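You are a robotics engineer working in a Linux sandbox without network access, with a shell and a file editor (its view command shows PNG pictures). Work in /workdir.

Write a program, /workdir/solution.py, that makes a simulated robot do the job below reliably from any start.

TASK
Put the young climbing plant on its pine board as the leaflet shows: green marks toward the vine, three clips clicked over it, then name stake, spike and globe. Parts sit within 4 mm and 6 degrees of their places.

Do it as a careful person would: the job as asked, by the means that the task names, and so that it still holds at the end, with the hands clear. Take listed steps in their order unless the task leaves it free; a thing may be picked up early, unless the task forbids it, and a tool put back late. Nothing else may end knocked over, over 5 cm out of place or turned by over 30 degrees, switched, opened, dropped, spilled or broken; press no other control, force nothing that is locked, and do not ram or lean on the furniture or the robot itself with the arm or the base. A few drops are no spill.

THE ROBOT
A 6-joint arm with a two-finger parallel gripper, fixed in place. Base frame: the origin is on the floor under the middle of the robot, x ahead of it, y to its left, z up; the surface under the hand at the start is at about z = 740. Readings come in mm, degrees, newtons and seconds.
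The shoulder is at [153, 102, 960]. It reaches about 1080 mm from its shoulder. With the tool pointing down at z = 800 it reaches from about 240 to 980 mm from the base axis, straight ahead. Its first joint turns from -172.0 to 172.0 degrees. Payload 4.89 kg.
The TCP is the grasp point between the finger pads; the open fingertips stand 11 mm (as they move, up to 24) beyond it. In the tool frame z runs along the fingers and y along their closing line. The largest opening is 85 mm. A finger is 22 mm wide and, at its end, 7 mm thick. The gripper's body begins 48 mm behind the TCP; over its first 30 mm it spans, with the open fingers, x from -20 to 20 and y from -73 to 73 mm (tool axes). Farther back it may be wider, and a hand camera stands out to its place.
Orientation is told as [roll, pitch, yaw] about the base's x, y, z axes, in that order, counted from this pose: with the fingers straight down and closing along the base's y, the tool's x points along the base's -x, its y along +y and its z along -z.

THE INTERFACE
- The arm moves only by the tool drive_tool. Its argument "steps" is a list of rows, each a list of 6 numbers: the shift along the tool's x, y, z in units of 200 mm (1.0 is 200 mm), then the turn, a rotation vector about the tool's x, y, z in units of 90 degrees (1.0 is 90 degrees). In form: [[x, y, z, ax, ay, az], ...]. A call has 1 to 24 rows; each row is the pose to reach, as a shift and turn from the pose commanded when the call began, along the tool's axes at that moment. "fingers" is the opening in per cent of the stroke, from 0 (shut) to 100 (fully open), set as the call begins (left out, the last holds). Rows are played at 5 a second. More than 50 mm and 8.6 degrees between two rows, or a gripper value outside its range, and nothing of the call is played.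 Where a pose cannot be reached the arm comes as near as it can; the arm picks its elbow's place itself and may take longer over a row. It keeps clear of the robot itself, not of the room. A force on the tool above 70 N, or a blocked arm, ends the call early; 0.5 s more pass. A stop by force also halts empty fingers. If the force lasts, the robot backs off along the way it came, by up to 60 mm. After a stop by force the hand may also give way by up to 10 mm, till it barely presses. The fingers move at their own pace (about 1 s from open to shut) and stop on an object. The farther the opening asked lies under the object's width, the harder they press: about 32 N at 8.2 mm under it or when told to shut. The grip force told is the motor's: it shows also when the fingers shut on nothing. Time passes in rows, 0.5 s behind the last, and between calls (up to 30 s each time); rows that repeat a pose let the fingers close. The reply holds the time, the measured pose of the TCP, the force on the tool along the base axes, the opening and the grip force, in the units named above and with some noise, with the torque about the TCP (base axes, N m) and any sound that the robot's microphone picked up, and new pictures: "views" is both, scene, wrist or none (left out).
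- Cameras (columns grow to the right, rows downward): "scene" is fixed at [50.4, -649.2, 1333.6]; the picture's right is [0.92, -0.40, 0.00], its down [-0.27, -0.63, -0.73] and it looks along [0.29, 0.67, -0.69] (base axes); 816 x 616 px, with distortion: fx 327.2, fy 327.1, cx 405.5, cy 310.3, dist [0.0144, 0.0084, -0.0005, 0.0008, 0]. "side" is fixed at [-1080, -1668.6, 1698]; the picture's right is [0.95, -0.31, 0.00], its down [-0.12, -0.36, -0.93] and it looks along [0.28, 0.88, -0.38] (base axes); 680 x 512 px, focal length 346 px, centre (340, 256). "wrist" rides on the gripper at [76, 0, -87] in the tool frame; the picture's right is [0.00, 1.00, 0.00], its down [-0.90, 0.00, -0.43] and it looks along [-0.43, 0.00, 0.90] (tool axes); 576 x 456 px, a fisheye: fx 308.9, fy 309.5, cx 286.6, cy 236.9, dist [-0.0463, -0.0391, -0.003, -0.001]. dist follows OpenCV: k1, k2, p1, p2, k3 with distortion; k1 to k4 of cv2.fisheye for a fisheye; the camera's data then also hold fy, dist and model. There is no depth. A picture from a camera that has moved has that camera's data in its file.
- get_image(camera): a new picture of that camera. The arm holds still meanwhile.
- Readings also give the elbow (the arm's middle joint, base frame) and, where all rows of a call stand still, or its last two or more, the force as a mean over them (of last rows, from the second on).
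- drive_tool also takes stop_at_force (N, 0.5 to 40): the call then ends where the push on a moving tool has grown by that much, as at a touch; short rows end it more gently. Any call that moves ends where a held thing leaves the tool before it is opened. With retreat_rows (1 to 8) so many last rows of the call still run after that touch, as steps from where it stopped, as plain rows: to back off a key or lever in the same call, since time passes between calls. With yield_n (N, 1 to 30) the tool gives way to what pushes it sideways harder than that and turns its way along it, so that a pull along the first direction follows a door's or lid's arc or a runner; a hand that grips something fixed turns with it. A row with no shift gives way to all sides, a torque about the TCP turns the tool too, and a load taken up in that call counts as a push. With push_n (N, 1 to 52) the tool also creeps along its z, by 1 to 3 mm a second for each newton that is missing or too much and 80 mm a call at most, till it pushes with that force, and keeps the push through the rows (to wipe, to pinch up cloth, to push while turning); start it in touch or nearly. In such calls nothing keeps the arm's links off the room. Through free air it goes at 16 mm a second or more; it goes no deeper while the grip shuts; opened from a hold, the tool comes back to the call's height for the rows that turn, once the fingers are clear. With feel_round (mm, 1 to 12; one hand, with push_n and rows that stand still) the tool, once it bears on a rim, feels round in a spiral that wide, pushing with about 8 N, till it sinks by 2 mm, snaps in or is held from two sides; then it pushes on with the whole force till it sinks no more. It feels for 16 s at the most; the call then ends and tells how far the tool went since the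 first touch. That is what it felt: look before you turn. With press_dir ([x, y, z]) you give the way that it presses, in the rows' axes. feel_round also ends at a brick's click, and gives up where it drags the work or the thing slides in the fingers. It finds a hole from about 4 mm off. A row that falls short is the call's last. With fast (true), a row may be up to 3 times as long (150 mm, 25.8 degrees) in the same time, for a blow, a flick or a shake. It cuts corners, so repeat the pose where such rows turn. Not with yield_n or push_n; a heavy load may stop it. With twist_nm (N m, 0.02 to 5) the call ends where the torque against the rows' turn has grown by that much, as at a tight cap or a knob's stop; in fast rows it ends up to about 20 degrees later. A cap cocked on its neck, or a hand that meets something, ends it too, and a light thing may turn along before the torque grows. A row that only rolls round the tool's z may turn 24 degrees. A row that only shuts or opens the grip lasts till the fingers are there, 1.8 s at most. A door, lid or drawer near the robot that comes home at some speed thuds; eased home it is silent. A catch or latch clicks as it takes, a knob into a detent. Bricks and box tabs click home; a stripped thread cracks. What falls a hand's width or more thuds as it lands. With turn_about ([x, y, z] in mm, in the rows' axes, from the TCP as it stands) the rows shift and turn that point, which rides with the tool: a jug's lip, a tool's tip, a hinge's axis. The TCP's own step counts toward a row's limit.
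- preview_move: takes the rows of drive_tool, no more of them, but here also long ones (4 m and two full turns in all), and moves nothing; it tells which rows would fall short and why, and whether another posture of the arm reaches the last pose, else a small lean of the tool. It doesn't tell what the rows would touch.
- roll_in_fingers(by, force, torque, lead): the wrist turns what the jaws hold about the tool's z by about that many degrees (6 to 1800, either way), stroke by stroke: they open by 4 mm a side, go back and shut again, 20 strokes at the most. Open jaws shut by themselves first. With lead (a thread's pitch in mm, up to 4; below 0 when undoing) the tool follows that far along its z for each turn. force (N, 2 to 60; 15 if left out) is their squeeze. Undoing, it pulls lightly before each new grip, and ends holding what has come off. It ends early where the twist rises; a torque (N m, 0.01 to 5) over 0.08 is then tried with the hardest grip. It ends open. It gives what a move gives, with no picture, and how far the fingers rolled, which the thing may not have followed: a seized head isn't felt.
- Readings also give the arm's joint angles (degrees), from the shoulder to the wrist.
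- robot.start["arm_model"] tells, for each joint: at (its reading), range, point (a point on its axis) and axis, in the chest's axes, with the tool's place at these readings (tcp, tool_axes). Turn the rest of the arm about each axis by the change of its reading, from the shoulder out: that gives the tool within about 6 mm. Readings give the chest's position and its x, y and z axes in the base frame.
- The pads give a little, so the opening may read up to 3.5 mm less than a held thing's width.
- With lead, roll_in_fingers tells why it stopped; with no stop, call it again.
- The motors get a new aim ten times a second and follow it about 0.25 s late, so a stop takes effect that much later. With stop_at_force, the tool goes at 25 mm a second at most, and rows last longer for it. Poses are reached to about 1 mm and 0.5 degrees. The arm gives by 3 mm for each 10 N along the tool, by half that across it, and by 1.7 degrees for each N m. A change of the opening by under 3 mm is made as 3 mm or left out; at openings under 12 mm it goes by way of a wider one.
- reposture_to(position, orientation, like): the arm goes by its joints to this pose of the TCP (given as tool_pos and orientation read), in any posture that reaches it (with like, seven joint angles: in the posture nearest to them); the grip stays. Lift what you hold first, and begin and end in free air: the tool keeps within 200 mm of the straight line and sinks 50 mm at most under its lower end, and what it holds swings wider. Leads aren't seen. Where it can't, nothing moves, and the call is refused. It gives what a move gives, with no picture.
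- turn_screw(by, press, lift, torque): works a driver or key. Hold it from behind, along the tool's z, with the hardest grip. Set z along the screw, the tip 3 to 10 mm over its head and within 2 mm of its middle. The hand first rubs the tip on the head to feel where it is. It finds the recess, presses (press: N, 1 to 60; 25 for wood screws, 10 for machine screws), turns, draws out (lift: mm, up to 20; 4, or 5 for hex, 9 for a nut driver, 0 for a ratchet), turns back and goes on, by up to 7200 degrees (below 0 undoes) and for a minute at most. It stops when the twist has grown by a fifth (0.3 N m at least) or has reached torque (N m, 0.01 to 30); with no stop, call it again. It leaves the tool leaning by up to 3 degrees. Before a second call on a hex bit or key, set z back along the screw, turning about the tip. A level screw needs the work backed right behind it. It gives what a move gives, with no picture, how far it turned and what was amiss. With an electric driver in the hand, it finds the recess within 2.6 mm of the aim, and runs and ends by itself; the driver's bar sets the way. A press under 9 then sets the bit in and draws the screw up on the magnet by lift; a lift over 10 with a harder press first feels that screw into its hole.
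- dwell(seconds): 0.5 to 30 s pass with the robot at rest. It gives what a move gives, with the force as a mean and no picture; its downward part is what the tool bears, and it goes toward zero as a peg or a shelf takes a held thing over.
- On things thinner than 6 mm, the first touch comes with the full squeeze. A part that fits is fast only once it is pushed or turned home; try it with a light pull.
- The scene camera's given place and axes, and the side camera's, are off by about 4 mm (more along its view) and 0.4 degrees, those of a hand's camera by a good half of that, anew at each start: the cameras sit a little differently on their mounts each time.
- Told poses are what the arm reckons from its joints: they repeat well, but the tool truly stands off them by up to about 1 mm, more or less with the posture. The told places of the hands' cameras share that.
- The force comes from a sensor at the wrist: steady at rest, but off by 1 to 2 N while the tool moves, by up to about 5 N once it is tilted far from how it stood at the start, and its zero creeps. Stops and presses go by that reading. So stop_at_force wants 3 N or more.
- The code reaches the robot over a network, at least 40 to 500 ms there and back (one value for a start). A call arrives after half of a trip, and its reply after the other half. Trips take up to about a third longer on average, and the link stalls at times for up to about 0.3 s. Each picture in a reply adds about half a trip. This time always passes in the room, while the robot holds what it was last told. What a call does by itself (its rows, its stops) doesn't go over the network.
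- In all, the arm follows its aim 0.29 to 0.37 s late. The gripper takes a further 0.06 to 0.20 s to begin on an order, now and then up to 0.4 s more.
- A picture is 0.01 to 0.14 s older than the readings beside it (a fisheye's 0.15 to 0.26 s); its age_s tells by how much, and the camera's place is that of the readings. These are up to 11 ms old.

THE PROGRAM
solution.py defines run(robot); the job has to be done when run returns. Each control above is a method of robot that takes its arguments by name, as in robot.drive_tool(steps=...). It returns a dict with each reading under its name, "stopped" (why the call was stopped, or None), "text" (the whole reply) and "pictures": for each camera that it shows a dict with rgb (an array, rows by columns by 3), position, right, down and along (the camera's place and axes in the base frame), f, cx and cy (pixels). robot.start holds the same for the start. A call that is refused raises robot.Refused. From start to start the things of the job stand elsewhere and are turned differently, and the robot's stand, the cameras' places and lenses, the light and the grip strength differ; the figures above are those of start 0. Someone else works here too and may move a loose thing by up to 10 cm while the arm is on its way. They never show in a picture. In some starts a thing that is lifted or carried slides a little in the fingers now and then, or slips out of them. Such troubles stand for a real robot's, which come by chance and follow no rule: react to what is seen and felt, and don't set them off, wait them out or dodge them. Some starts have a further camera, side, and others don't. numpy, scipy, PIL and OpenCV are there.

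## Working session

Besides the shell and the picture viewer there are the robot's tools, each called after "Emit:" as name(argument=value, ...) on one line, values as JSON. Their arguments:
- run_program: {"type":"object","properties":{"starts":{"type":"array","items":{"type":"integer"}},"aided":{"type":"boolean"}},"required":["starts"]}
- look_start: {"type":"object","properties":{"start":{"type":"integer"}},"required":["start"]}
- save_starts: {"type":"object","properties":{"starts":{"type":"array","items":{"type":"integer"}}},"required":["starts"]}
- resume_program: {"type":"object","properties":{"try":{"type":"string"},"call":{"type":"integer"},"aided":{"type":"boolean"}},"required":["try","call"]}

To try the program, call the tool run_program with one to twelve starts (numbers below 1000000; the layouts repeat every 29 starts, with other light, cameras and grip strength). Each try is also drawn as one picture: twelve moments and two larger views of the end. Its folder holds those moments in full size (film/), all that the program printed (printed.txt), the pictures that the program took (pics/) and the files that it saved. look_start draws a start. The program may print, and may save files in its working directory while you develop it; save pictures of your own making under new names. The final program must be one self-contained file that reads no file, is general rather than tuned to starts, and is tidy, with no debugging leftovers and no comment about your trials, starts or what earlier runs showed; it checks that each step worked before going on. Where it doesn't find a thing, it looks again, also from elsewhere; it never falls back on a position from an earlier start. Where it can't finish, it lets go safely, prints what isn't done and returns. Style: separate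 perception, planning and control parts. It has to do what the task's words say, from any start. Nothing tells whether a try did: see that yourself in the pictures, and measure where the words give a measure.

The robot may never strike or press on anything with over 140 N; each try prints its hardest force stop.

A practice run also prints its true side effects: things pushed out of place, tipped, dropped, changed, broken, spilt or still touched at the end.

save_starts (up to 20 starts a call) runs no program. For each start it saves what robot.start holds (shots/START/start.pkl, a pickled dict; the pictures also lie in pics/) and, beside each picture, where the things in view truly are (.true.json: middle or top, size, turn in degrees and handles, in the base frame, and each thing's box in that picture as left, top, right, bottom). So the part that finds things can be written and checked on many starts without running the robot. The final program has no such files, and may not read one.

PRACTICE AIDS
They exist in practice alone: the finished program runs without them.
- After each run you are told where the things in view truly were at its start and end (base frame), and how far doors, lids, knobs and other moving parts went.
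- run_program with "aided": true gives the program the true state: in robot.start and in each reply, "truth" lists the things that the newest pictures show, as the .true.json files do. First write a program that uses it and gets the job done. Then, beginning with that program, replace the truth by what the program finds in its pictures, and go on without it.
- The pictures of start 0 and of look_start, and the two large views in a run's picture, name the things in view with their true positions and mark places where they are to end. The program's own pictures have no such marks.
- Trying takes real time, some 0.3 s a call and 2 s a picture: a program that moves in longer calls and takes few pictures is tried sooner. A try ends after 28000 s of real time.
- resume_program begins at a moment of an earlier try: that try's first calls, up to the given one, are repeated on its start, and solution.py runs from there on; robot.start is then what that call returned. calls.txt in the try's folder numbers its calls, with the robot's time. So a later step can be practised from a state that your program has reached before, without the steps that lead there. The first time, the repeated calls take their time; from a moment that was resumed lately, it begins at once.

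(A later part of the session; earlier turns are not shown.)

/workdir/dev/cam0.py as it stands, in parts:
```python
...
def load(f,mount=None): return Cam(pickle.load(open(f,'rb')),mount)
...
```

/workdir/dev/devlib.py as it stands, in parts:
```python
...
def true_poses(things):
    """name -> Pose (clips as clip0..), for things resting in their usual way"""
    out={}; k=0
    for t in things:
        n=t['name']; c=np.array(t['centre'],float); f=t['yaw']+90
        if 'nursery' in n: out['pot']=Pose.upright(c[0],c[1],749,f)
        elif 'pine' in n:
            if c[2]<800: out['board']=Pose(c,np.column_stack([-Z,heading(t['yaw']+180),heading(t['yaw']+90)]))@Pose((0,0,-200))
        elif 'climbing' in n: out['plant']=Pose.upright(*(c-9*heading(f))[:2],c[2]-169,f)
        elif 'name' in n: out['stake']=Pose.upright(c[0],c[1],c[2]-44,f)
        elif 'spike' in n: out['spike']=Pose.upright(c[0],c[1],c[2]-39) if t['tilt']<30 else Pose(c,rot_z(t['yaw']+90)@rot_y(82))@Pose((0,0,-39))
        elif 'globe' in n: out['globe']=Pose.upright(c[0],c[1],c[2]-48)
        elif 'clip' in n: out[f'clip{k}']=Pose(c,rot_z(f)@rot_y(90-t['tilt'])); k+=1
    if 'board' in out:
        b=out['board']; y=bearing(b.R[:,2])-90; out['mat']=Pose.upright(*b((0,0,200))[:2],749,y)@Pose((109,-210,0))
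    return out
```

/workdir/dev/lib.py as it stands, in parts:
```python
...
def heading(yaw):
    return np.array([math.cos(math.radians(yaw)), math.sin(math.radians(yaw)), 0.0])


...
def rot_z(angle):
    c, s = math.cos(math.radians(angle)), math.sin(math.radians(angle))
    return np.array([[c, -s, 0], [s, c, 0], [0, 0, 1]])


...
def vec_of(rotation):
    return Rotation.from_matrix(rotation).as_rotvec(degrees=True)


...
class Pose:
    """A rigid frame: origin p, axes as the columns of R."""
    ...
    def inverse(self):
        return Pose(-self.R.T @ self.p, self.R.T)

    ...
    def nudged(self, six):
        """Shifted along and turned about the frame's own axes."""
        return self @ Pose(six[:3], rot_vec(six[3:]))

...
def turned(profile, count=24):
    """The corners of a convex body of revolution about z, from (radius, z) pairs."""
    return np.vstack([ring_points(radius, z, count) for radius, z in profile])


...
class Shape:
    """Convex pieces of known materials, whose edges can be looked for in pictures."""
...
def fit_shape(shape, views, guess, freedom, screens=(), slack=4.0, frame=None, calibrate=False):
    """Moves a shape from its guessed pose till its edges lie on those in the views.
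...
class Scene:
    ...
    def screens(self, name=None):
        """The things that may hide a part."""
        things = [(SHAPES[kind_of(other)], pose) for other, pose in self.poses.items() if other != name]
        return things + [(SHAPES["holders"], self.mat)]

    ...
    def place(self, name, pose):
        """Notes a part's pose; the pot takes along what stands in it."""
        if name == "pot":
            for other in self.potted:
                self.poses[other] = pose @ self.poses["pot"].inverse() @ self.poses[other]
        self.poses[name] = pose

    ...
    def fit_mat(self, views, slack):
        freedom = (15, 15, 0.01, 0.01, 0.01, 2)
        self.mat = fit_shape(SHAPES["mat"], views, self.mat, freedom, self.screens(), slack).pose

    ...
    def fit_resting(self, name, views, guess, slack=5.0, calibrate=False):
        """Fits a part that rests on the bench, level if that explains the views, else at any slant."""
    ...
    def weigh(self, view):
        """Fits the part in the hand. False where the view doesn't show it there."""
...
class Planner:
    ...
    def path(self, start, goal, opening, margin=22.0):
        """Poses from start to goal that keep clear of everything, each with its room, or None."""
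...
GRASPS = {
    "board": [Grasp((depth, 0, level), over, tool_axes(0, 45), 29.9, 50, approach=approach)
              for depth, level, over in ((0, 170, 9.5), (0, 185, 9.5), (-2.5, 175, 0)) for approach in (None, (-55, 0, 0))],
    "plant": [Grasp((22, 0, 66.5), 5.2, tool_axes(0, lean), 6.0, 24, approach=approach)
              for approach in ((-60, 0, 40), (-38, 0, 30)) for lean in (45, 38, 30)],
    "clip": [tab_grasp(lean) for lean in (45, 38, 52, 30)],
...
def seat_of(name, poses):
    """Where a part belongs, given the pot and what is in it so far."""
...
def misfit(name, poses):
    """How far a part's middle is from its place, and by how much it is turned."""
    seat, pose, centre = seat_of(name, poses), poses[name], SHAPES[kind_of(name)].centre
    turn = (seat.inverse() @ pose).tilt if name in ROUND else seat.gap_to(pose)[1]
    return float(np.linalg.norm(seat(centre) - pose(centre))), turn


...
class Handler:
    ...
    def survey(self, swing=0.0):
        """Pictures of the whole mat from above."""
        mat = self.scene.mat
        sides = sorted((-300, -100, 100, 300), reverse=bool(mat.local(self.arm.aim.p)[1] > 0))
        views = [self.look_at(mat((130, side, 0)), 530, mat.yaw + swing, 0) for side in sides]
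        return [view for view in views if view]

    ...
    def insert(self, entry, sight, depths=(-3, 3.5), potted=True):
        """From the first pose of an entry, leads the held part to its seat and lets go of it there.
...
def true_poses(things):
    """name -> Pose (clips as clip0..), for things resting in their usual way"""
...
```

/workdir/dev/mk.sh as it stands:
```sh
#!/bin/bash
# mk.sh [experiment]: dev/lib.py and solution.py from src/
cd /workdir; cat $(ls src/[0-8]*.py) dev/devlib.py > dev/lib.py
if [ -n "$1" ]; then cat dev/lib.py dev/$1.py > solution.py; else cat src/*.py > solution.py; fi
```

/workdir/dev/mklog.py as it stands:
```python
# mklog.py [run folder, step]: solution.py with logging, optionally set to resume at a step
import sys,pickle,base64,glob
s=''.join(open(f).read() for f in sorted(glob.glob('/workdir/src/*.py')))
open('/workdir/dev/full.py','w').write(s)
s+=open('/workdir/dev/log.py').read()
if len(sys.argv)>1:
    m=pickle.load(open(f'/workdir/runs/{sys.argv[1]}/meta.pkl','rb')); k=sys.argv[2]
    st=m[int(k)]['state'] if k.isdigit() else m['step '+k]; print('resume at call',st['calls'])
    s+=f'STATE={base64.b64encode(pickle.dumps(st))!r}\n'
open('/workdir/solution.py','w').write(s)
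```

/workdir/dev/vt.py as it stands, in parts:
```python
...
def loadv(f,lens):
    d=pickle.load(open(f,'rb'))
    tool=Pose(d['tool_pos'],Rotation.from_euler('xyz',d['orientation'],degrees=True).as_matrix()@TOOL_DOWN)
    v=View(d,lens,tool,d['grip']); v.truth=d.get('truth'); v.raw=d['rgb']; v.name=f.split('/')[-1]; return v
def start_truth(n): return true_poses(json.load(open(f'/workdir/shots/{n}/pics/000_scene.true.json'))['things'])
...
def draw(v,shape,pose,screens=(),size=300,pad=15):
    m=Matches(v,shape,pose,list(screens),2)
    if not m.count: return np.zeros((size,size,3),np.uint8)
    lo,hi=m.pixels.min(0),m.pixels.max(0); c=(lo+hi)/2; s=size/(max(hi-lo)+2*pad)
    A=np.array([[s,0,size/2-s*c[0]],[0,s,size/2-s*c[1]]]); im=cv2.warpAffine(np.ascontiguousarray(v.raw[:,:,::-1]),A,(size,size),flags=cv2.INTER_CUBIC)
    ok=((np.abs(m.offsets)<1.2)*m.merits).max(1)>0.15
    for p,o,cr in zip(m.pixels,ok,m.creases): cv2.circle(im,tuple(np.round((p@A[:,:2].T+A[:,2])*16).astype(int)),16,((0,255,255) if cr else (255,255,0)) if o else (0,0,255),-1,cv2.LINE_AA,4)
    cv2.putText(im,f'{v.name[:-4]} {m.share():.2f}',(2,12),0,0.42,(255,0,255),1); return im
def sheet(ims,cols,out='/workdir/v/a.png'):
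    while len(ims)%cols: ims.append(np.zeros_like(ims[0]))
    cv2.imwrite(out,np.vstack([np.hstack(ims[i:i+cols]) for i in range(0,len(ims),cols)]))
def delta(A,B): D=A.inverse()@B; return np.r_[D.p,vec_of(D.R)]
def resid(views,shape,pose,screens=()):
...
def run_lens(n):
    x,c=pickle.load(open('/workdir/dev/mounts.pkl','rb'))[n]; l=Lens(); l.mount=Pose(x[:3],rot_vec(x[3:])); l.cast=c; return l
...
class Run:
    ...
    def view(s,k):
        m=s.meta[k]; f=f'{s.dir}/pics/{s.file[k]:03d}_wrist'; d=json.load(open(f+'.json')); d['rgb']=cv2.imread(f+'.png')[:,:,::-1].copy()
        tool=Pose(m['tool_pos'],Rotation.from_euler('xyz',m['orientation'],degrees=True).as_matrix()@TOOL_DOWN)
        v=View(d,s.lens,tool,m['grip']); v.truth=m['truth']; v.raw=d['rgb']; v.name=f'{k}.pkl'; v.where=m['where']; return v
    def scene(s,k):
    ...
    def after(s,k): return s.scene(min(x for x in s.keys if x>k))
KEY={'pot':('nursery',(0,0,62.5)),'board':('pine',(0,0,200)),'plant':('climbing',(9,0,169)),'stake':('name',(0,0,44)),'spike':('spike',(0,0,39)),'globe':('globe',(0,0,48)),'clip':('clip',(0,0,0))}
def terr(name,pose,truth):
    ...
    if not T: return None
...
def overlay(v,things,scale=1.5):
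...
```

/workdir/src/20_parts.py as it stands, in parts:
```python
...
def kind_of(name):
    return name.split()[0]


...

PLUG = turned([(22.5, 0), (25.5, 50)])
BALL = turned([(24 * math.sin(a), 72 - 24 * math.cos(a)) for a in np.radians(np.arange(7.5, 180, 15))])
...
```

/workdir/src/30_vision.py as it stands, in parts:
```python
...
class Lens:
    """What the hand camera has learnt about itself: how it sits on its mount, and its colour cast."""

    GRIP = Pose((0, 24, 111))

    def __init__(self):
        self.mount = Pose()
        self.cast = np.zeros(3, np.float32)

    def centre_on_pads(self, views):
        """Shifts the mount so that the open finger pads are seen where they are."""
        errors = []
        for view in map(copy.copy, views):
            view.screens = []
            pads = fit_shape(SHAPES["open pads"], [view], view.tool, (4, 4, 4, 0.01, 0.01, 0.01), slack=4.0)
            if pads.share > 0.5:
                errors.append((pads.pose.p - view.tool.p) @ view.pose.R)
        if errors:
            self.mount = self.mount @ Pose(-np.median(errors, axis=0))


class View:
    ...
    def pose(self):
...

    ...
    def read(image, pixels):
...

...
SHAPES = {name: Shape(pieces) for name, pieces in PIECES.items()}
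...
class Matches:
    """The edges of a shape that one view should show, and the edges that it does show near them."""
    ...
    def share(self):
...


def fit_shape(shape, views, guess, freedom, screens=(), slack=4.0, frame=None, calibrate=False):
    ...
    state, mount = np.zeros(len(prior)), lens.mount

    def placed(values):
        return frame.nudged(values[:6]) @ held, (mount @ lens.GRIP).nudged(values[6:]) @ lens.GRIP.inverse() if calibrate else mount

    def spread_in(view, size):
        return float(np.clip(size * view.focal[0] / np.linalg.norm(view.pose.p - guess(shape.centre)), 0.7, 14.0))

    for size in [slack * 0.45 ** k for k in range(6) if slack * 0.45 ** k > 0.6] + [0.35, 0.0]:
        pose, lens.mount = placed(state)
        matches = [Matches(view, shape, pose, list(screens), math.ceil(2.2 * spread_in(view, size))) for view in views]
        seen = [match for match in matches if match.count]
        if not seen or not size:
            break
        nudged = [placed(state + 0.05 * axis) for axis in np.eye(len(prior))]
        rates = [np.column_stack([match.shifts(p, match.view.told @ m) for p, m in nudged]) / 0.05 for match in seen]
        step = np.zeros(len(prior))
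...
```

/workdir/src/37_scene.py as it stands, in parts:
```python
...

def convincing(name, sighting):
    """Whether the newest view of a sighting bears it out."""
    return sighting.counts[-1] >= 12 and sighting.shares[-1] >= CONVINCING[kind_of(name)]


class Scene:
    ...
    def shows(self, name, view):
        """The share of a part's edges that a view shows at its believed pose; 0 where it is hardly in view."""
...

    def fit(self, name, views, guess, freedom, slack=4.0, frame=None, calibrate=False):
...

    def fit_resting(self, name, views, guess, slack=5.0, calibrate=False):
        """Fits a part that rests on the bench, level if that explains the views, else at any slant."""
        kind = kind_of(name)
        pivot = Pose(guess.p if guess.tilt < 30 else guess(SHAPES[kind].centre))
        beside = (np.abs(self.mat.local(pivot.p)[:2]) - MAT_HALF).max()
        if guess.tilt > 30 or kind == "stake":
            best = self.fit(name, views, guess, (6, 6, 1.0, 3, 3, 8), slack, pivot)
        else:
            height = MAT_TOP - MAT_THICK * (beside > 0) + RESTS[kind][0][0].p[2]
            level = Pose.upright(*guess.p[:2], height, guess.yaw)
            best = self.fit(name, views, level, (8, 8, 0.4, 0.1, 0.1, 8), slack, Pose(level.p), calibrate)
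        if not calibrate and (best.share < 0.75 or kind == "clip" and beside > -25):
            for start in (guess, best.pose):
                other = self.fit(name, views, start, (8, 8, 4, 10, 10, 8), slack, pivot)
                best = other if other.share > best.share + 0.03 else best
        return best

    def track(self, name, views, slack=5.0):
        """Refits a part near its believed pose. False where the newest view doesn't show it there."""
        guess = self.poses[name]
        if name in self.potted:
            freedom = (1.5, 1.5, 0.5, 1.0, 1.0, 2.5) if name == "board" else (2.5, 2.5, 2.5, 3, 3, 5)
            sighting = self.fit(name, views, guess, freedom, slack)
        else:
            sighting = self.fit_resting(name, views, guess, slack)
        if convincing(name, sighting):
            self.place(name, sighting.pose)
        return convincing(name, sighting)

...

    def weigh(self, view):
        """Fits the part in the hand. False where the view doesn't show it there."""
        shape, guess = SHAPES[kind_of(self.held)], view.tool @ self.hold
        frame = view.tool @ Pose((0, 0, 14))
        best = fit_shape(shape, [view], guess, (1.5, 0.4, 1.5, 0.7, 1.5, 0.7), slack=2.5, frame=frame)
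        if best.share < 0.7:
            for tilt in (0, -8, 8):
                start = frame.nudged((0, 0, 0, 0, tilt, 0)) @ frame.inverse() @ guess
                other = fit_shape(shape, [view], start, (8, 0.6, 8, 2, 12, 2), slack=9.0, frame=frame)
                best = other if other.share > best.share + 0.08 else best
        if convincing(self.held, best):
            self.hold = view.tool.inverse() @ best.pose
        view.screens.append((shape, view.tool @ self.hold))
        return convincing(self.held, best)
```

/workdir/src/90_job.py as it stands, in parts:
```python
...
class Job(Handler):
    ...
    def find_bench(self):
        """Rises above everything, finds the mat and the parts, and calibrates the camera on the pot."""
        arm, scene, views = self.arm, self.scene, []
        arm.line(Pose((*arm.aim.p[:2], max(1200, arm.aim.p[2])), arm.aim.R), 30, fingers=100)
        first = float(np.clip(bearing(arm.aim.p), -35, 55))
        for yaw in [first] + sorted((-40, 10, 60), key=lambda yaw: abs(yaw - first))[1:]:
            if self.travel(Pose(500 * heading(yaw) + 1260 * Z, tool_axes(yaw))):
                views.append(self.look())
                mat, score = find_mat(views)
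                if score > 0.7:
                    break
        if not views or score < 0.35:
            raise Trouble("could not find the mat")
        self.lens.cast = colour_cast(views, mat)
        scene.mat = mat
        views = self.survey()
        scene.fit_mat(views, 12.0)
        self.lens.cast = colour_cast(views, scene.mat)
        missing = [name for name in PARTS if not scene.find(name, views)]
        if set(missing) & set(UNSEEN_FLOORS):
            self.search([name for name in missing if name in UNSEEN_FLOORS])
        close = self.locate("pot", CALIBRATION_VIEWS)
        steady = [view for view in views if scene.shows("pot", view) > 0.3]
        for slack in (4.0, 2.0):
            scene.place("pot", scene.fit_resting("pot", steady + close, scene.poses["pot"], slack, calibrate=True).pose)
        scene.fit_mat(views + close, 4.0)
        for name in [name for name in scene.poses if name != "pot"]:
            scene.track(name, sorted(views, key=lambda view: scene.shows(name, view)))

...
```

```bash
cd /workdir && python3 - <<'EOF'
p='src/30_vision.py'; s=open(p).read()
s=s.replace("GRIP = Pose((0, 24, 111))","GRIP = Pose((0, 31, 112))")
open(p,'w').write(s)
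p='src/90_job.py'; s=open(p).read()
s=s.replace("""        views = self.survey()
        scene.fit_mat(views, 12.0)
""","""        views = self.survey()
        self.lens.centre_on_pads(views)
        scene.fit_mat(views, 12.0)
""")
s=s.replace("""        steady = [view for view in views if scene.shows""","""        self.lens.centre_on_pads(views + close)
        steady = [view for view in views if scene.shows""")
open(p,'w').write(s)
EOF
dev/mk.sh; cat > dev/t25.py <<'EOF'
import sys; sys.path.insert(0,'/workdir/dev')
from vt import *
R=Run('030'); R.lens.mount=Pose(); V=[R.view(k) for k in (5,7,9,11,13,15,17,19)]; R.lens.centre_on_pads(V); c=R.scene(13)
for sl in (4,2): c.place('pot',c.fit_resting('pot',V,c.poses['pot'],sl,calibrate=True).pose)
print(R.lens.mount.p,vec_of(R.lens.mount.R)); pickle.dump(pk:=(R.lens.mount.p,R.lens.mount.R),open('v/m030.pkl','wb'))
ims=[]
for name,ks in (('board',(66,68,72,80)),('plant',(100,102,106,126,128,132,140,148,156))):
  G=GRASPS[name][0].pose.inverse()
  for k in ks:
    v=R.view(k); c=R.scene(k); c.hold=G; e0=terr(name,v.tool@G,v.truth); c.weigh(v); v.screens.pop(); s=Matches(v,SHAPES[name],v.tool@c.hold,[],2).share()
    print(k,'nominal',e0,'fit',terr(name,v.tool@c.hold,v.truth),delta(G,c.hold),round(s,2),resid([v],SHAPES[name],v.tool@G))
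    if k in (100,106,132,140): ims.append(draw(v,SHAPES[name],v.tool@G,size=700))
sheet(ims,2)
EOF
python3 dev/t25.py
```

```text
[-2.26  1.24  4.18] [ 0.01 -0.   -0.14]
66 nominal [-0.14  0.02  0.45] fit [ 0.21  0.19 -1.62] [ 2.2  -1.73  0.19 -0.51 -0.02  1.31] 0.89 {'pale': (-0.12, 0.48), 'green': (0.2, 0.24)}
68 nominal [-0.59 -0.69  0.25] fit [ 0.06  0.45 -0.56] [ 1.6  -0.81 -0.8  -0.25 -0.08  0.88] 0.85 {'pale': (-0.09, 0.42), 'green': (-0.02, 0.33)}
72 nominal [-0.54 -0.79 -0.15] fit [-0.07  0.44 -0.69] [ 1.08 -0.54 -0.54 -0.24  0.06  0.9 ] 0.85 {'pale': (-0.19, 0.36), 'green': (0.17, 0.33)}
80 nominal [-2.04 -2.05 -0.52] fit [ 0.04 -0.13 -1.41] [ 2.    1.5  -0.88  0.61  0.21  0.99] 0.92 {'pale': (-0.08, 0.45), 'green': (0.02, 0.22)}
100 nominal [ 0.03 -1.14  3.34] fit [ 0.57 -1.36  0.89] [ 2.28 -0.05 -2.53  0.08 -0.59  0.34] 0.69 {'dark': (-0.01, 0.29), 'green': (-0.01, 0.15)}
102 nominal [ 1.01 -0.34  3.51] fit [0.53 0.49 1.09] [ 2.45 -0.21 -2.5  -0.4  -0.66 -0.92] 0.6 {'dark': (-0.08, 0.23), 'green': (0.03, 0.09)}
106 nominal [ 0.67 -0.13  3.33] fit [1.86 1.73 0.82] [ 2.08 -0.27 -2.49 -0.05  0.05  0.6 ] 0.63 {'dark': (0.02, 0.28), 'green': (-0.01, 0.1)}
126 nominal [-1.11 -1.23  3.44] fit [0.39 0.   0.73] [ 3.51 -0.02 -2.81  0.19 -0.57  0.1 ] 0.58 {'dark': (-0.2, 0.27), 'green': (0.06, 0.14)}
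128 nominal [-0.31 -1.42  3.43] fit [-0.15 -0.62  0.48] [ 3.69 -0.16 -3.07 -0.15 -0.98 -0.21] 0.63 {'dark': (-0.05, 0.23), 'green': (-0.02, 0.16)}
132 nominal [-0.93 -1.12  3.53] fit [-11.74 -16.64   4.65] [-9.76 -0.32  0.72 -0.46 -3.1  -0.29] 0.6 {'dark': (0.05, 0.29), 'green': (0.01, 0.13)}
140 nominal [1.   1.46 4.17] fit [1.53 1.17 0.99] [ 5.26 -0.23 -3.36  0.16 -1.71  0.53] 0.54 {'dark': (-0.1, 0.18), 'green': (0.11, 0.17)}
148 nominal [0.89 2.75 3.66] fit [1.32 2.62 0.17] [ 5.98  0.07 -3.68  0.2  -1.92  0.41] 0.62 {'dark': (-0.23, 0.26), 'green': (0.02, 0.14)}
156 nominal [1.63 4.4  4.27] fit [3.29 6.84 0.48] [ 7.04 -0.11 -3.68  0.03 -1.28 -0.14] 0.61 {'dark': (-0.07, 0.31), 'green': (0.19, 0.17)}
```

View /workdir/v/a.png

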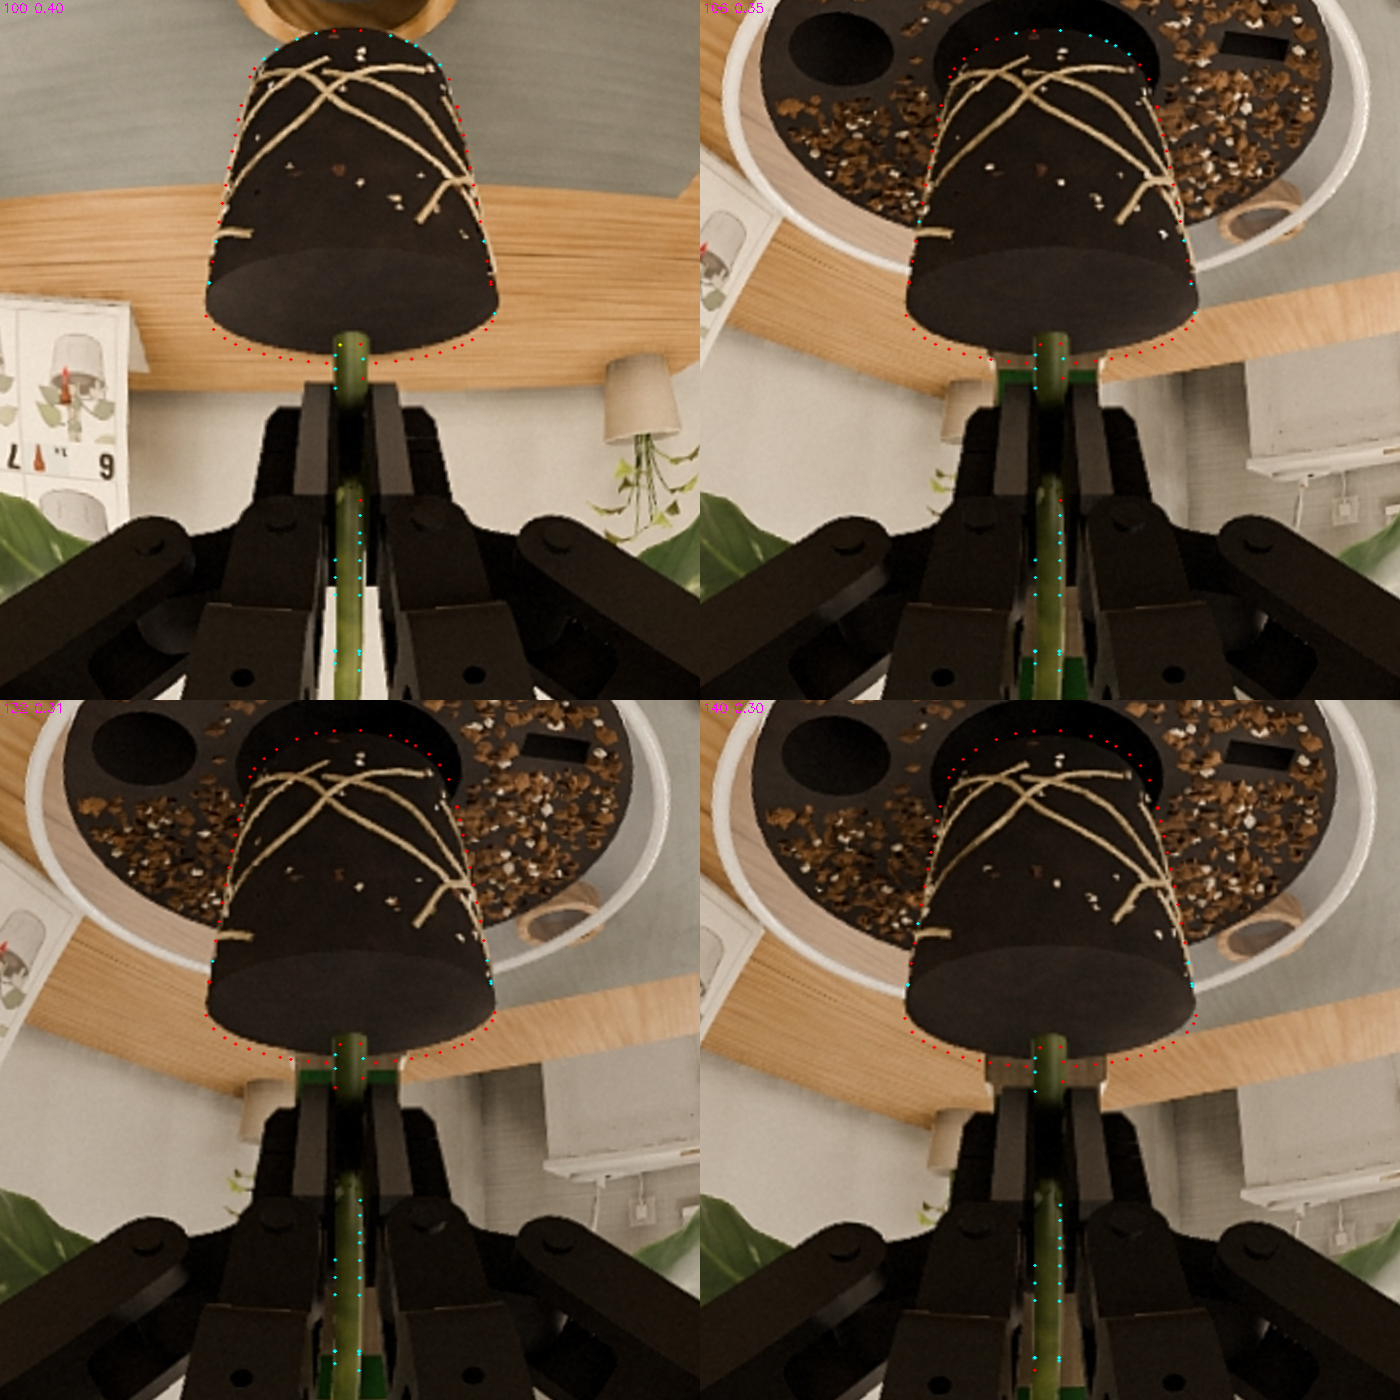

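```bash
cd /workdir && cat > dev/t26.py <<'EOF'
import sys; sys.path.insert(0,'/workdir/dev')
from vt import *
R=Run('030'); R.lens.mount=Pose(*pickle.load(open('v/m030.pkl','rb')))
W=start_truth(0); hold=[(SHAPES['holders'],W['mat'])]
sets=[([R.view(90),R.view(93)],W['plant'],hold)]
for n in (13,14,17,18,28,5,9):
    f=glob.glob(f'runs/029_start{n}/plant.pkl')
    if f:
        v=loadv(f[0],run_lens(n)); W=true_poses(v.truth); 
        if 'plant' in W: sets.append(([v],W['plant'],[(SHAPES['holders'],start_truth(n)['mat'])]))
def score(views,shape,pose,scr):
    t=0;n=0
    for v in views:
        m=Matches(v,shape,pose,scr,3); t+=(m.merits*np.exp(-.5*(m.offsets/.6)**2)).max(1).sum(); n+=m.count
    return t/max(n,1)
for rb,rt,h in [(22.5,25.5,50),(22,25,50),(22,25,49),(22,25,48),(22,25,47),(22,25.5,48),(22,24.5,49),(23,25,49),(21,25,49),(22,25,51)]:
    S=Shape([('dark',turned([(rb,0),(rt,h)],40))]); out=[]; ds=[]
    for V,P,scr in sets:
        f=fit_shape(S,V,P,(2,2,.01,.01,.01,.01),scr,2.0); out.append(score(V,S,f.pose,scr)); ds.append(delta(P,f.pose)[:2])
    hand=[]
    for k in (100,126):
        v=R.view(k); g=v.tool@GRASPS['plant'][0].pose.inverse()@Pose((0,0,-3)); f=fit_shape(S,[v],g,(3,1,3,1,1,.01),[],2.0); hand+=[round(score([v],S,f.pose,[]),2),delta(g,f.pose)[[0,2,4]]]
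    print(rb,rt,h,np.array(out),np.mean(out).round(3),np.mean(ds,0),ds[0],*hand)
EOF
python3 dev/t26.py
```

```text
22.5 25.5 50 [0.38 0.64 0.64 0.58 0.59 0.57 0.62 0.63] 0.581 [2.95 0.4 ] [2.8  1.02] 0.3 [ 2.27  0.48 -0.48] 0.26 [3.55 0.19 0.57]
22 25 50 [0.36 0.52 0.47 0.47 0.49 0.44 0.48 0.49] 0.464 [3.56 0.63] [3.45 1.09] 0.32 [1.   1.08 0.54] 0.27 [2.39 0.74 0.69]
22 25 49 [0.29 0.48 0.46 0.44 0.49 0.48 0.49 0.48] 0.452 [4.82 1.23] [4.44 1.6 ] 0.31 [ 0.07  2.3  -0.35] 0.27 [1.31 2.05 0.86]
22 25 48 [0.25 0.49 0.47 0.47 0.46 0.47 0.48 0.46] 0.443 [5.93 1.83] [5.43 2.05] 0.33 [-1.05  3.59 -0.12] 0.26 [0.14 3.37 0.63]
22 25 47 [0.23 0.46 0.46 0.45 0.46 0.44 0.41 0.45] 0.42 [7.14 2.34] [6.18 2.35] 0.3 [-2.13  4.9  -0.62] 0.29 [-0.97  4.65  0.27]
22 25.5 48 [0.29 0.56 0.53 0.5  0.52 0.49 0.54 0.55] 0.498 [5.23 1.71] [4.35 2.13] 0.35 [-0.65  3.29 -0.41] 0.28 [0.57 3.   0.26]
22 24.5 49 [0.27 0.44 0.43 0.42 0.43 0.46 0.44 0.46] 0.418 [5.37 1.35] [5.42 1.82] 0.31 [-0.15  2.6  -0.  ] 0.25 [0.97 2.33 0.6 ]
23 25 49 [0.32 0.49 0.46 0.46 0.49 0.46 0.46 0.48] 0.453 [4.62 1.51] [4.57 1.67] 0.25 [1.72 1.85 0.15] 0.25 [2.7  1.64 0.64]
21 25 49 [0.3  0.46 0.46 0.47 0.5  0.47 0.51 0.49] 0.459 [4.74 1.18] [4.53 1.61] 0.41 [-1.62  2.78  0.23] 0.28 [-0.4   2.54  0.86]
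22 25 51 [0.41 0.56 0.52 0.49 0.53 0.5  0.52 0.54] 0.509 [ 2.3  -0.01] [2.3 0.6] 0.33 [ 1.95 -0.16  0.64] 0.27 [ 3.38 -0.52  1.14]
```

```bash
cd /workdir && sed -i 's/^for rb,rt,h in .*/for rb,rt,h in [(rb,rt,h) for rb in (21,23) for rt in (25.5,26,26.5) for h in (50,52,54)]:/' dev/t26.py && python3 dev/t26.py
```

```text
21 25.5 50 [0.41 0.67 0.6  0.56 0.62 0.56 0.62 0.62] 0.582 [2.91 0.34] [2.62 0.99] 0.4 [-0.37  1.26 -0.27] 0.29 [0.92 0.97 0.7 ]
21 25.5 52 [0.56 0.67 0.65 0.64 0.71 0.64 0.68 0.64] 0.649 [ 0.59 -1.01] [ 0.4  -0.39] 0.39 [ 1.6  -1.27  0.49] 0.27 [ 3.05 -1.63  0.95]
21 25.5 54 [0.29 0.58 0.6  0.64 0.66 0.62 0.61 0.55] 0.571 [-1.6  -2.33] [-0.77 -1.32] 0.37 [ 3.63 -3.82  1.06] 0.25 [ 5.27 -4.22  1.68]
21 26 50 [0.38 0.69 0.68 0.67 0.72 0.7  0.69 0.65] 0.649 [2.5  0.03] [2.14 0.2 ] 0.45 [ 0.09  0.86 -0.  ] 0.32 [1.48 0.54 0.58]
21 26 52 [0.48 0.55 0.58 0.61 0.64 0.63 0.6  0.53] 0.577 [ 0.21 -1.28] [ 0.17 -0.44] 0.43 [ 1.9  -1.58  0.54] 0.28 [ 3.36 -1.92  0.69]
21 26 54 [0.25 0.42 0.43 0.5  0.48 0.46 0.44 0.39] 0.422 [-2.11 -2.8 ] [-1.65 -2.13] 0.34 [ 3.78 -4.02  1.  ] 0.26 [ 5.57 -4.52  1.24]
21 26.5 50 [0.43 0.5  0.55 0.61 0.6  0.58 0.55 0.48] 0.537 [ 2.12 -0.3 ] [2.21 0.  ] 0.4 [0.49 0.47 0.54] 0.29 [2.15 0.08 0.41]
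21 26.5 52 [0.35 0.44 0.43 0.45 0.49 0.45 0.42 0.37] 0.425 [-0.33 -1.77] [-0.76 -0.95] 0.46 [ 2.31 -1.93  0.08] 0.31 [ 3.84 -2.3   0.48]
21 26.5 54 [0.22 0.39 0.39 0.39 0.42 0.37 0.38 0.34] 0.362 [-2.68 -3.07] [-3.14 -1.98] 0.4 [ 4.25 -4.4   0.62] 0.28 [ 5.86 -4.83  0.79]
23 25.5 50 [0.39 0.65 0.63 0.59 0.6  0.58 0.63 0.64] 0.59 [2.98 0.39] [2.75 1.05] 0.3 [3.02 0.33 0.81] 0.26 [4.18 0.04 0.83]
23 25.5 52 [0.55 0.64 0.65 0.62 0.65 0.63 0.65 0.64] 0.629 [ 0.58 -0.99] [ 0.45 -0.34] 0.3 [ 5.08 -2.27  0.35] 0.28 [ 5.92 -2.37  1.72]
23 25.5 54 [0.31 0.54 0.55 0.59 0.6  0.59 0.57 0.52] 0.534 [-1.73 -2.41] [-1.36 -1.79] 0.31 [ 7.01 -4.76  0.88] 0.24 [ 8.02 -4.97  1.92]
23 26 50 [0.36 0.63 0.66 0.67 0.68 0.66 0.68 0.64] 0.623 [2.49 0.03] [2.3  0.23] 0.33 [ 3.26  0.   -0.1 ] 0.25 [ 4.44 -0.23  0.85]
23 26 52 [0.42 0.5  0.55 0.61 0.59 0.6  0.56 0.51] 0.54 [ 0.1  -1.28] [ 0.08 -0.37] 0.31 [ 5.24 -2.49  0.62] 0.28 [ 6.52 -2.8   1.03]
23 26 54 [0.24 0.4  0.43 0.47 0.46 0.47 0.44 0.39] 0.411 [-2.3  -2.77] [-1.87 -2.11] 0.33 [ 7.19 -4.99  0.97] 0.26 [ 8.26 -5.22  1.55]
23 26.5 50 [0.4  0.47 0.5  0.57 0.54 0.53 0.52 0.48] 0.503 [ 2.09 -0.32] [2.34 0.09] 0.33 [ 3.55 -0.28 -0.39] 0.28 [ 4.8  -0.59  0.28]
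23 26.5 52 [0.32 0.41 0.42 0.44 0.43 0.43 0.4  0.4 ] 0.406 [-0.38 -1.91] [-0.94 -0.93] 0.33 [ 5.74 -2.88 -0.22] 0.28 [ 6.71 -3.05  1.08]
23 26.5 54 [0.22 0.37 0.34 0.35 0.35 0.36 0.35 0.34] 0.335 [-2.6  -3.38] [-3.22 -2.03] 0.35 [ 7.41 -5.25  1.21] 0.28 [ 8.64 -5.53  1.76]
```

```bash
cd /workdir && sed -i 's/^for rb,rt,h in .*/for rb,rt,h in [(rb,rt,h) for rb in (18,19,20,21) for rt in (25.8,) for h in (50,51,52)]:/' dev/t26.py && python3 dev/t26.py; cat v/dry/all.txt | tail -n +36
```

```text
18 25.8 50 [0.37 0.72 0.68 0.64 0.67 0.64 0.66 0.72] 0.639 [2.41 0.07] [2.07 0.57] 0.34 [-4.2   2.01 -0.6 ] 0.25 [-2.99  1.76 -0.51]
18 25.8 51 [0.57 0.73 0.73 0.71 0.71 0.7  0.73 0.74] 0.702 [ 1.29 -0.59] [ 1.09 -0.12] 0.32 [-2.95  0.67  0.31] 0.23 [-1.23  0.31  0.3 ]
18 25.8 52 [0.55 0.72 0.72 0.75 0.76 0.7  0.72 0.67] 0.699 [ 0.21 -1.2 ] [ 0.09 -0.4 ] 0.36 [-2.04 -0.54  0.12] 0.26 [-0.22 -0.95  0.29]
19 25.8 50 [0.42 0.73 0.71 0.68 0.74 0.66 0.73 0.72] 0.672 [2.5  0.12] [2.15 0.7 ] 0.36 [-2.83  1.64 -0.05] 0.3 [-1.29  1.31 -0.03]
19 25.8 51 [0.57 0.72 0.73 0.71 0.75 0.7  0.7  0.71] 0.698 [ 1.39 -0.57] [ 1.14 -0.16] 0.4 [-1.94  0.45  0.35] 0.31 [-0.36  0.1   0.35]
19 25.8 52 [0.57 0.66 0.7  0.73 0.74 0.68 0.7  0.64] 0.679 [ 0.29 -1.16] [ 0.13 -0.43] 0.42 [-0.95 -0.77  0.03] 0.3 [ 0.38 -1.06  0.57]
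20 25.8 50 [0.42 0.7  0.71 0.67 0.72 0.66 0.7  0.69] 0.658 [2.63 0.16] [2.3  0.73] 0.45 [-1.68  1.39  0.44] 0.31 [0.14 0.95 0.14]
20 25.8 51 [0.57 0.69 0.68 0.71 0.75 0.69 0.72 0.66] 0.685 [ 1.48 -0.54] [ 1.25 -0.14] 0.44 [-0.74  0.19  0.16] 0.31 [ 0.89 -0.21  0.25]
20 25.8 52 [0.56 0.64 0.65 0.7  0.75 0.69 0.67 0.6 ] 0.658 [ 0.35 -1.16] [ 0.16 -0.43] 0.36 [ 0.34 -1.07 -0.32] 0.29 [ 1.57 -1.37  0.47]
21 25.8 50 [0.42 0.69 0.7  0.65 0.7  0.66 0.69 0.67] 0.648 [2.68 0.19] [2.38 0.74] 0.45 [-0.14  1.03 -0.12] 0.31 [1.26 0.71 0.51]
21 25.8 51 [0.59 0.67 0.69 0.68 0.73 0.69 0.7  0.66] 0.675 [ 1.51 -0.53] [ 1.3  -0.16] 0.39 [ 0.77 -0.16 -0.19] 0.31 [ 2.28 -0.58  0.35]
21 25.8 52 [0.55 0.61 0.66 0.67 0.69 0.68 0.65 0.59] 0.636 [ 0.35 -1.16] [ 0.25 -0.4 ] 0.4 [ 1.8  -1.45  0.43] 0.27 [ 3.2  -1.77  0.93]
16 205c 72p 474s cpu 57 bo:0/44 pl:0/34 cl1:0/21 cl2:0/21 cl3:s/12 cl3:0/21 st:0/46 sp:0/18 gl:0/28 
17 203c 72p 477s cpu 45 bo:4/12 pl:0/34 cl1:3/15 cl2:0/12 cl3:s/19 cl3:0/21 st:0/46 sp:0/19 gl:0/13 
```

```bash
cd /workdir && cat > dev/t27.py <<'EOF'
import sys; sys.path.insert(0,'/workdir/dev')
from vt import *
R=Run('030'); R.lens.mount=Pose(*pickle.load(open('v/m030.pkl','rb'))); ims=[]
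G=GRASPS['board'][0].pose.inverse()
for k in (59,66,68,72,80,88):
    v=R.view(k); print(k,[t for t in v.truth if 'pine' in t['name']],R.meta[k]['orientation'])
    if k in(66,72):
        ims.append(overlay(v,[(SHAPES['board'],v.tool@G)],1.5))
        for roll in (0,-8,8):
            f=fit_shape(SHAPES['board'],[v],v.tool@G@Pose(R=rot_z(roll)),(1.5,.5,1.5,.7,1.5,5),slack=2.5,frame=v.tool@G@Pose((0,0,170),rot_z(roll))); print('   ',roll,f.share,delta(v.tool@G,f.pose))
sheet(ims,2)
EOF
python3 dev/t27.py
```

```text
59 [{'name': 'notched pine board', 'centre': [431.0, -66.0, 767.0], 'size': [30.0, 400.0, 12.0], 'yaw': -1.0, 'tilt': 0, 'foot_top_z': [761.0, 773.0]}] [3.2, 44.9, 90.9]
66 [{'name': 'notched pine board', 'centre': [432.0, -67.0, 837.0], 'size': [30.0, 400.0, 12.0], 'yaw': -1.0, 'tilt': 0, 'foot_top_z': [831.0, 843.0]}] [-14.7, 44.0, 78.1]
    0 0.9451689813564073 [ 1.85 -1.28  0.15 -0.5  -0.01  8.63]
    -8 0.9355723202683544 [ 2.22 -1.45  0.11 -0.51  0.02  5.25]
    8 0.9451740025577688 [ 1.86 -1.3   0.14 -0.51 -0.01  8.84]
68 [{'name': 'notched pine board', 'centre': [595.0, -258.0, 1103.0], 'size': [30.0, 400.0, 12.0], 'yaw': -23.0, 'tilt': 90, 'foot_top_z': [903.0, 1303.0]}] [0.3, -44.9, 56.7]
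72 [{'name': 'notched pine board', 'centre': [598.0, -261.0, 1067.0], 'size': [30.0, 400.0, 12.0], 'yaw': -24.0, 'tilt': 90, 'foot_top_z': [867.0, 1267.0]}] [0.4, -44.9, 55.7]
    0 0.8739759814048159 [ 1.01 -0.06 -0.54 -0.26 -0.06  7.8 ]
    -8 0.7888456735447162 [ 0.06 -0.74 -0.49 -0.28  0.45 -1.21]
    8 0.9167230981402099 [ 1.06 -0.04 -0.59 -0.21  0.02 10.  ]
80 [{'name': 'notched pine board', 'centre': [599.0, -259.0, 1068.0], 'size': [30.0, 400.0, 12.0], 'yaw': -30.0, 'tilt': 90, 'foot_top_z': [867.0, 1268.0]}] [0.5, -45.1, 54.8]
88 [{'name': 'notched pine board', 'centre': [597.0, -260.0, 979.0], 'size': [30.0, 400.0, 12.0], 'yaw': -32.0, 'tilt': 90, 'foot_top_z': [779.0, 1179.0]}] [-1.1, -45.8, 55.6]
```

View /workdir/v/a.png

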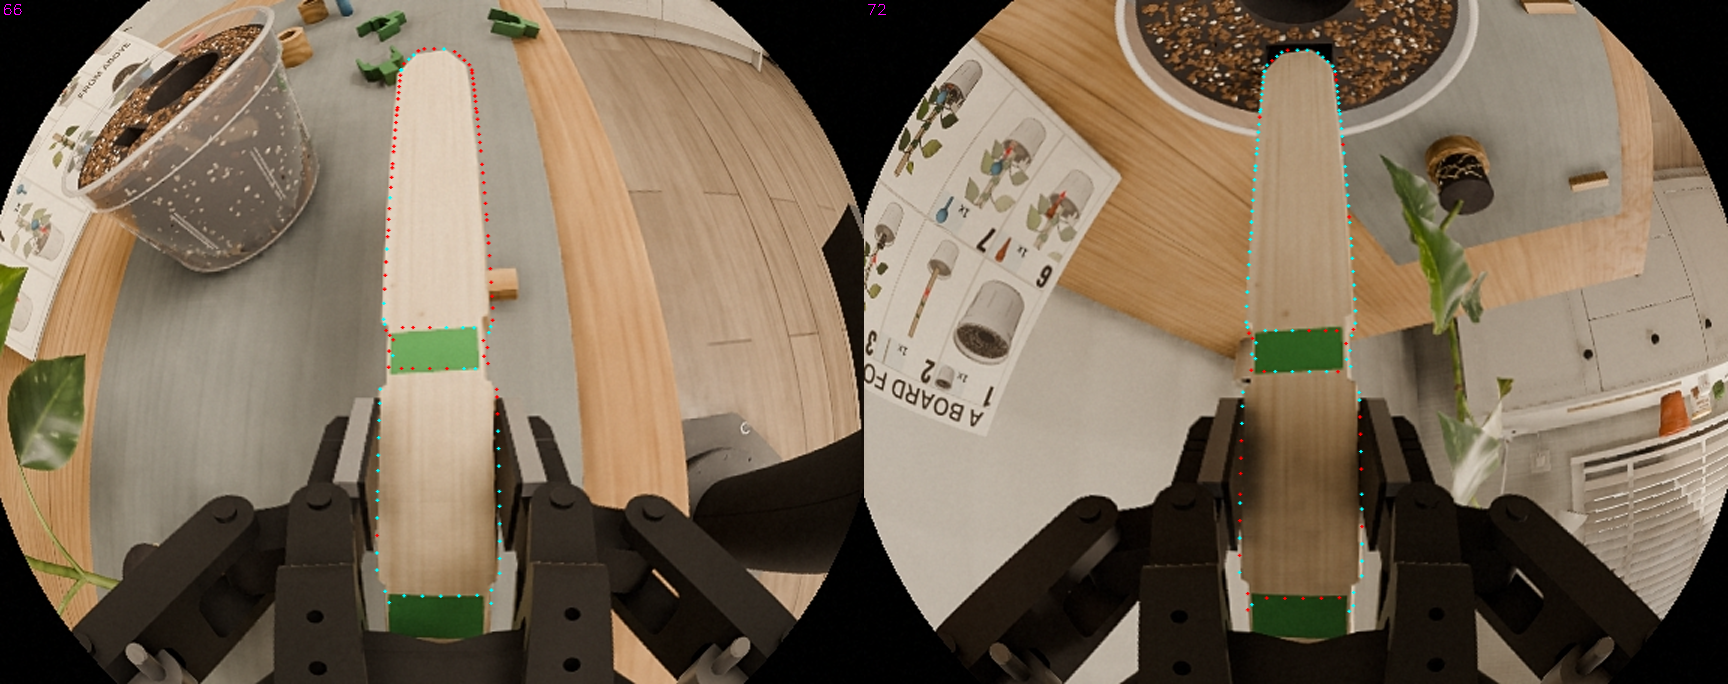

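```bash
cd /workdir && python3 - <<'EOF'
p='src/20_parts.py'; s=open(p).read()
s=s.replace("PLUG = turned([(22.5, 0), (25.5, 50)])","PLUG = turned([(20, 0), (25.8, 51)], 36)")
open(p,'w').write(s)
p='src/37_scene.py'; s=open(p).read()
old=s[s.index("        if not calibrate and (best.share < 0.75"):s.index("    def track(self")]
new='''        on_edge = kind == "clip" and beside > -25
        if not calibrate and (best.share < 0.65 or on_edge):
            for start in (guess, best.pose):
                other = self.fit(name, views, start, (8, 8, 4, 10, 10, 8) if kind != "board" else (8, 8, 6, 2, 2, 8), slack, pivot)
                best = other if other.share > best.share + (0.03 if on_edge else 0.12) else best
        return best

'''
s=s.replace(old,new)
s=s.replace('''            freedom = (1.5, 1.5, 0.5, 1.0, 1.0, 2.5) if name == "board" else (2.5, 2.5, 2.5, 3, 3, 5)
            sighting = self.fit(name, views, guess, freedom, slack)''','''            sighting = self.fit(name, views, guess, PLAY[kind_of(name)], slack)''')
s=s.replace('''

def convincing(''','''# How far a part in the pot may stray along and about its own axes.
PLAY = {"board": (1.0, 1.0, 0.5, 1.0, 1.0, 2.5), "plant": (1.0, 1.0, 2.0, 1.0, 0.3, 4.0), "clip": (2.5, 1.5, 1.5, 3, 3, 5),
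        "stake": (2.0, 1.5, 2.5, 3, 3, 5), "spike": (1.0, 1.0, 3.0, 2, 2, 0.01), "globe": (1.5, 1.5, 3.0, 3, 3, 0.01)}


def convincing(''')
old=s[s.index("    def weigh(self"):]
new='''    def weigh(self, view):
        """Refits the part in the hand, which may have slid. False where the view doesn't show it there."""
        shape, guess = SHAPES[kind_of(self.held)], view.tool @ self.hold
        frame = view.tool @ Pose((0, 0, 14))
        best = fit_shape(shape, [view], guess, np.ones(6), slack=0.0)
        near = fit_shape(shape, [view], guess, (1.0, 0.3, 1.0, 0.7, 1.0, 0.7), slack=2.5, frame=frame)
        best = near if near.share > best.share + 0.04 else best
        if best.share < 0.75:
            floor = best.share + 0.15
            for tilt in (0, -8, 8):
                start = frame.nudged((0, 0, 0, 0, tilt, 0)) @ frame.inverse() @ guess
                other = fit_shape(shape, [view], start, (8, 0.6, 8, 2, 12, 2), slack=9.0, frame=frame)
                best = other if other.share > max(floor, best.share) else best
        if convincing(self.held, best):
            self.hold = view.tool.inverse() @ best.pose
        view.screens.append((shape, view.tool @ self.hold))
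        return convincing(self.held, best)
'''
s=s.replace(old,new)
open(p,'w').write(s)
p='src/30_vision.py'; s=open(p).read()
s=s.replace("if slack * 0.45 ** k > 0.6] + [0.35, 0.0]:","if slack * 0.45 ** k > 0.6] + [min(slack, 0.35), 0.0]:")
open(p,'w').write(s)
for p in ('dev/log.py','dev/vt.py'):
    s=open(p).read(); s=s.replace("(9,0,169)","(8,0,169)"); open(p,'w').write(s)
s=open('dev/devlib.py').read(); s=s.replace("c-9*heading(f)","c-8*heading(f)"); open('dev/devlib.py','w').write(s)
EOF
dev/mk.sh; cat > dev/t25.py <<'EOF'
import sys; sys.path.insert(0,'/workdir/dev')
from vt import *
R=Run('030'); R.lens.mount=Pose(*pickle.load(open('v/m030.pkl','rb')))
for k in (90,93):
    v=R.view(k); c=R.scene(k); r=c.track('plant',[v]); print(k,r,terr('plant',c.poses['plant'],v.truth),c.shows('plant',v))
for k in (56,59):
    v=R.view(k); c=R.scene(k); r=c.track('board',[v]); print(k,r,terr('board',c.poses['board'],v.truth),c.shows('board',v),c.poses['board'].R[:,0])
for name,ks in (('plant',(100,102,106,126,128,132,140,148,156)),):
  G=GRASPS[name][0].pose.inverse()@Pose((0,0,-3.3))
  for k in ks:
    v=R.view(k); c=R.scene(k); c.hold=G; e0=terr(name,v.tool@G,v.truth); c.weigh(v); v.screens.pop(); s=Matches(v,SHAPES[name],v.tool@c.hold,[],2).share()
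    print(k,'nominal',e0,'fit',terr(name,v.tool@c.hold,v.truth),delta(G,c.hold),round(s,2))
for k in (114,116,119,178,393,419):
    if k not in R.keys: continue
    v=R.view(k); c=R.scene(k)
    if 'plant' not in c.poses: continue
    c.track('pot',[v]); c.poses['plant']=seat_of('plant',c.poses); r=c.track('plant',[v]); print(k,r,terr('pot',c.poses['pot'],v.truth),terr('plant',c.poses['plant'],v.truth),c.shows('plant',v),misfit('plant',c.poses),delta(seat_of('plant',c.poses),c.poses['plant']))
EOF
python3 dev/t25.py; python3 dev/mklog.py
```

```text
90 True [ 0.27  0.12 -0.01] 0.8055357915304956
93 True [ 0.22 -0.73  0.22] 0.8750170854961171
56 True [ 0.08 -0.45 -0.62] 0.969430293264556 [-0.03  0.   -1.  ]
59 True [-0.01 -0.49 -0.33] 0.9667946907231607 [-0.  0. -1.]
100 nominal [-0.95 -1.11  0.03] fit [-0.95 -1.11  0.03] [-0. -0. -0.  0.  0.  0.] 0.66
102 nominal [ 0.44 -1.24  0.23] fit [ 0.44 -1.24  0.23] [-0.  0. -0. -0. -0.  0.] 0.73
106 nominal [ 0.13 -1.01  0.04] fit [-1.11 -1.46  0.4 ] [-0.42 -0.13  0.32 -0.34 -0.21 -0.48] 0.74
126 nominal [-1.67 -2.    0.12] fit [-1.67 -2.    0.12] [-0.  0. -0.  0.  0. -0.] 0.66
128 nominal [-0.88 -2.29  0.14] fit [-0.69 -1.25  0.12] [ 0.58  0.03  0.01 -0.14  0.14 -0.51] 0.75
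132 nominal [-1.45 -2.    0.24] fit [-1.45 -2.    0.24] [-0.  0.  0. -0.  0.  0.] 0.67
140 nominal [0.36 0.47 0.93] fit [0.36 0.47 0.93] [-0.  0.  0.  0. -0. -0.] 0.59
148 nominal [0.25 1.75 0.42] fit [-0.52 -0.32 -0.08] [ 3.41  0.28 -0.79  0.24 -1.88  0.12] 0.63
156 nominal [0.95 3.32 1.07] fit [0.31 0.78 0.64] [ 4.31  0.07 -0.82  0.28 -2.3   0.12] 0.66
114 True [0.06 0.56 0.77] [ 1.61 -0.3   0.54] 0.7336619791057375 (2.7700261274545968, 1.1649067586247055) [-0.69 -0.07  0.28  0.82 -0.08 -0.83]
116 True [0.2  0.66 0.59] [ 0.53  0.48 -0.28] 0.7635218681545433 (1.6008638325476612, 2.1107901900866133) [-0.84 -0.02 -0.37  0.3  -0.04 -2.09]
119 True [0.24 0.65 0.82] [1.18 0.91 0.3 ] 0.7543171857084546 (1.530198467165597, 2.8996468072667003) [-0.42 -0.33 -0.01  0.26  0.05 -2.89]
393 True [-0.73  0.57  0.73] [ 1.27 -0.17 -0.03] 0.7396644275267046 (1.4564811526179646, 1.0324385002481542) [-0.45  0.55 -0.25  0.62  0.04 -0.83]
419 True [0.14 0.13 0.67] [1.77 0.7  0.27] 0.8025632883821215 (0.9688968335601618, 0.838028107474298) [-0.31  1.01  0.11  0.63  0.03 -0.55]
```

```bash
cd /workdir; cat v/dry/all.txt | tail -n +38
```

```text
18 227c 80p 512s cpu 63 bo:0/36 pl:0/34 cl1:s/34 cl1:0/21 cl2:s/51 cl2:0/21 cl3:s/6 cl3:0/21 st:0/46 sp:0/18 gl:0/16 
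19 237c 80p 563s cpu 64 bo:0/48 pl:0/34 cl1:s/16 cl1:0/21 cl2:s/60 cl2:0/21 cl3:s/21 cl3:0/21 st:0/46 sp:0/26 gl:0/21 
```

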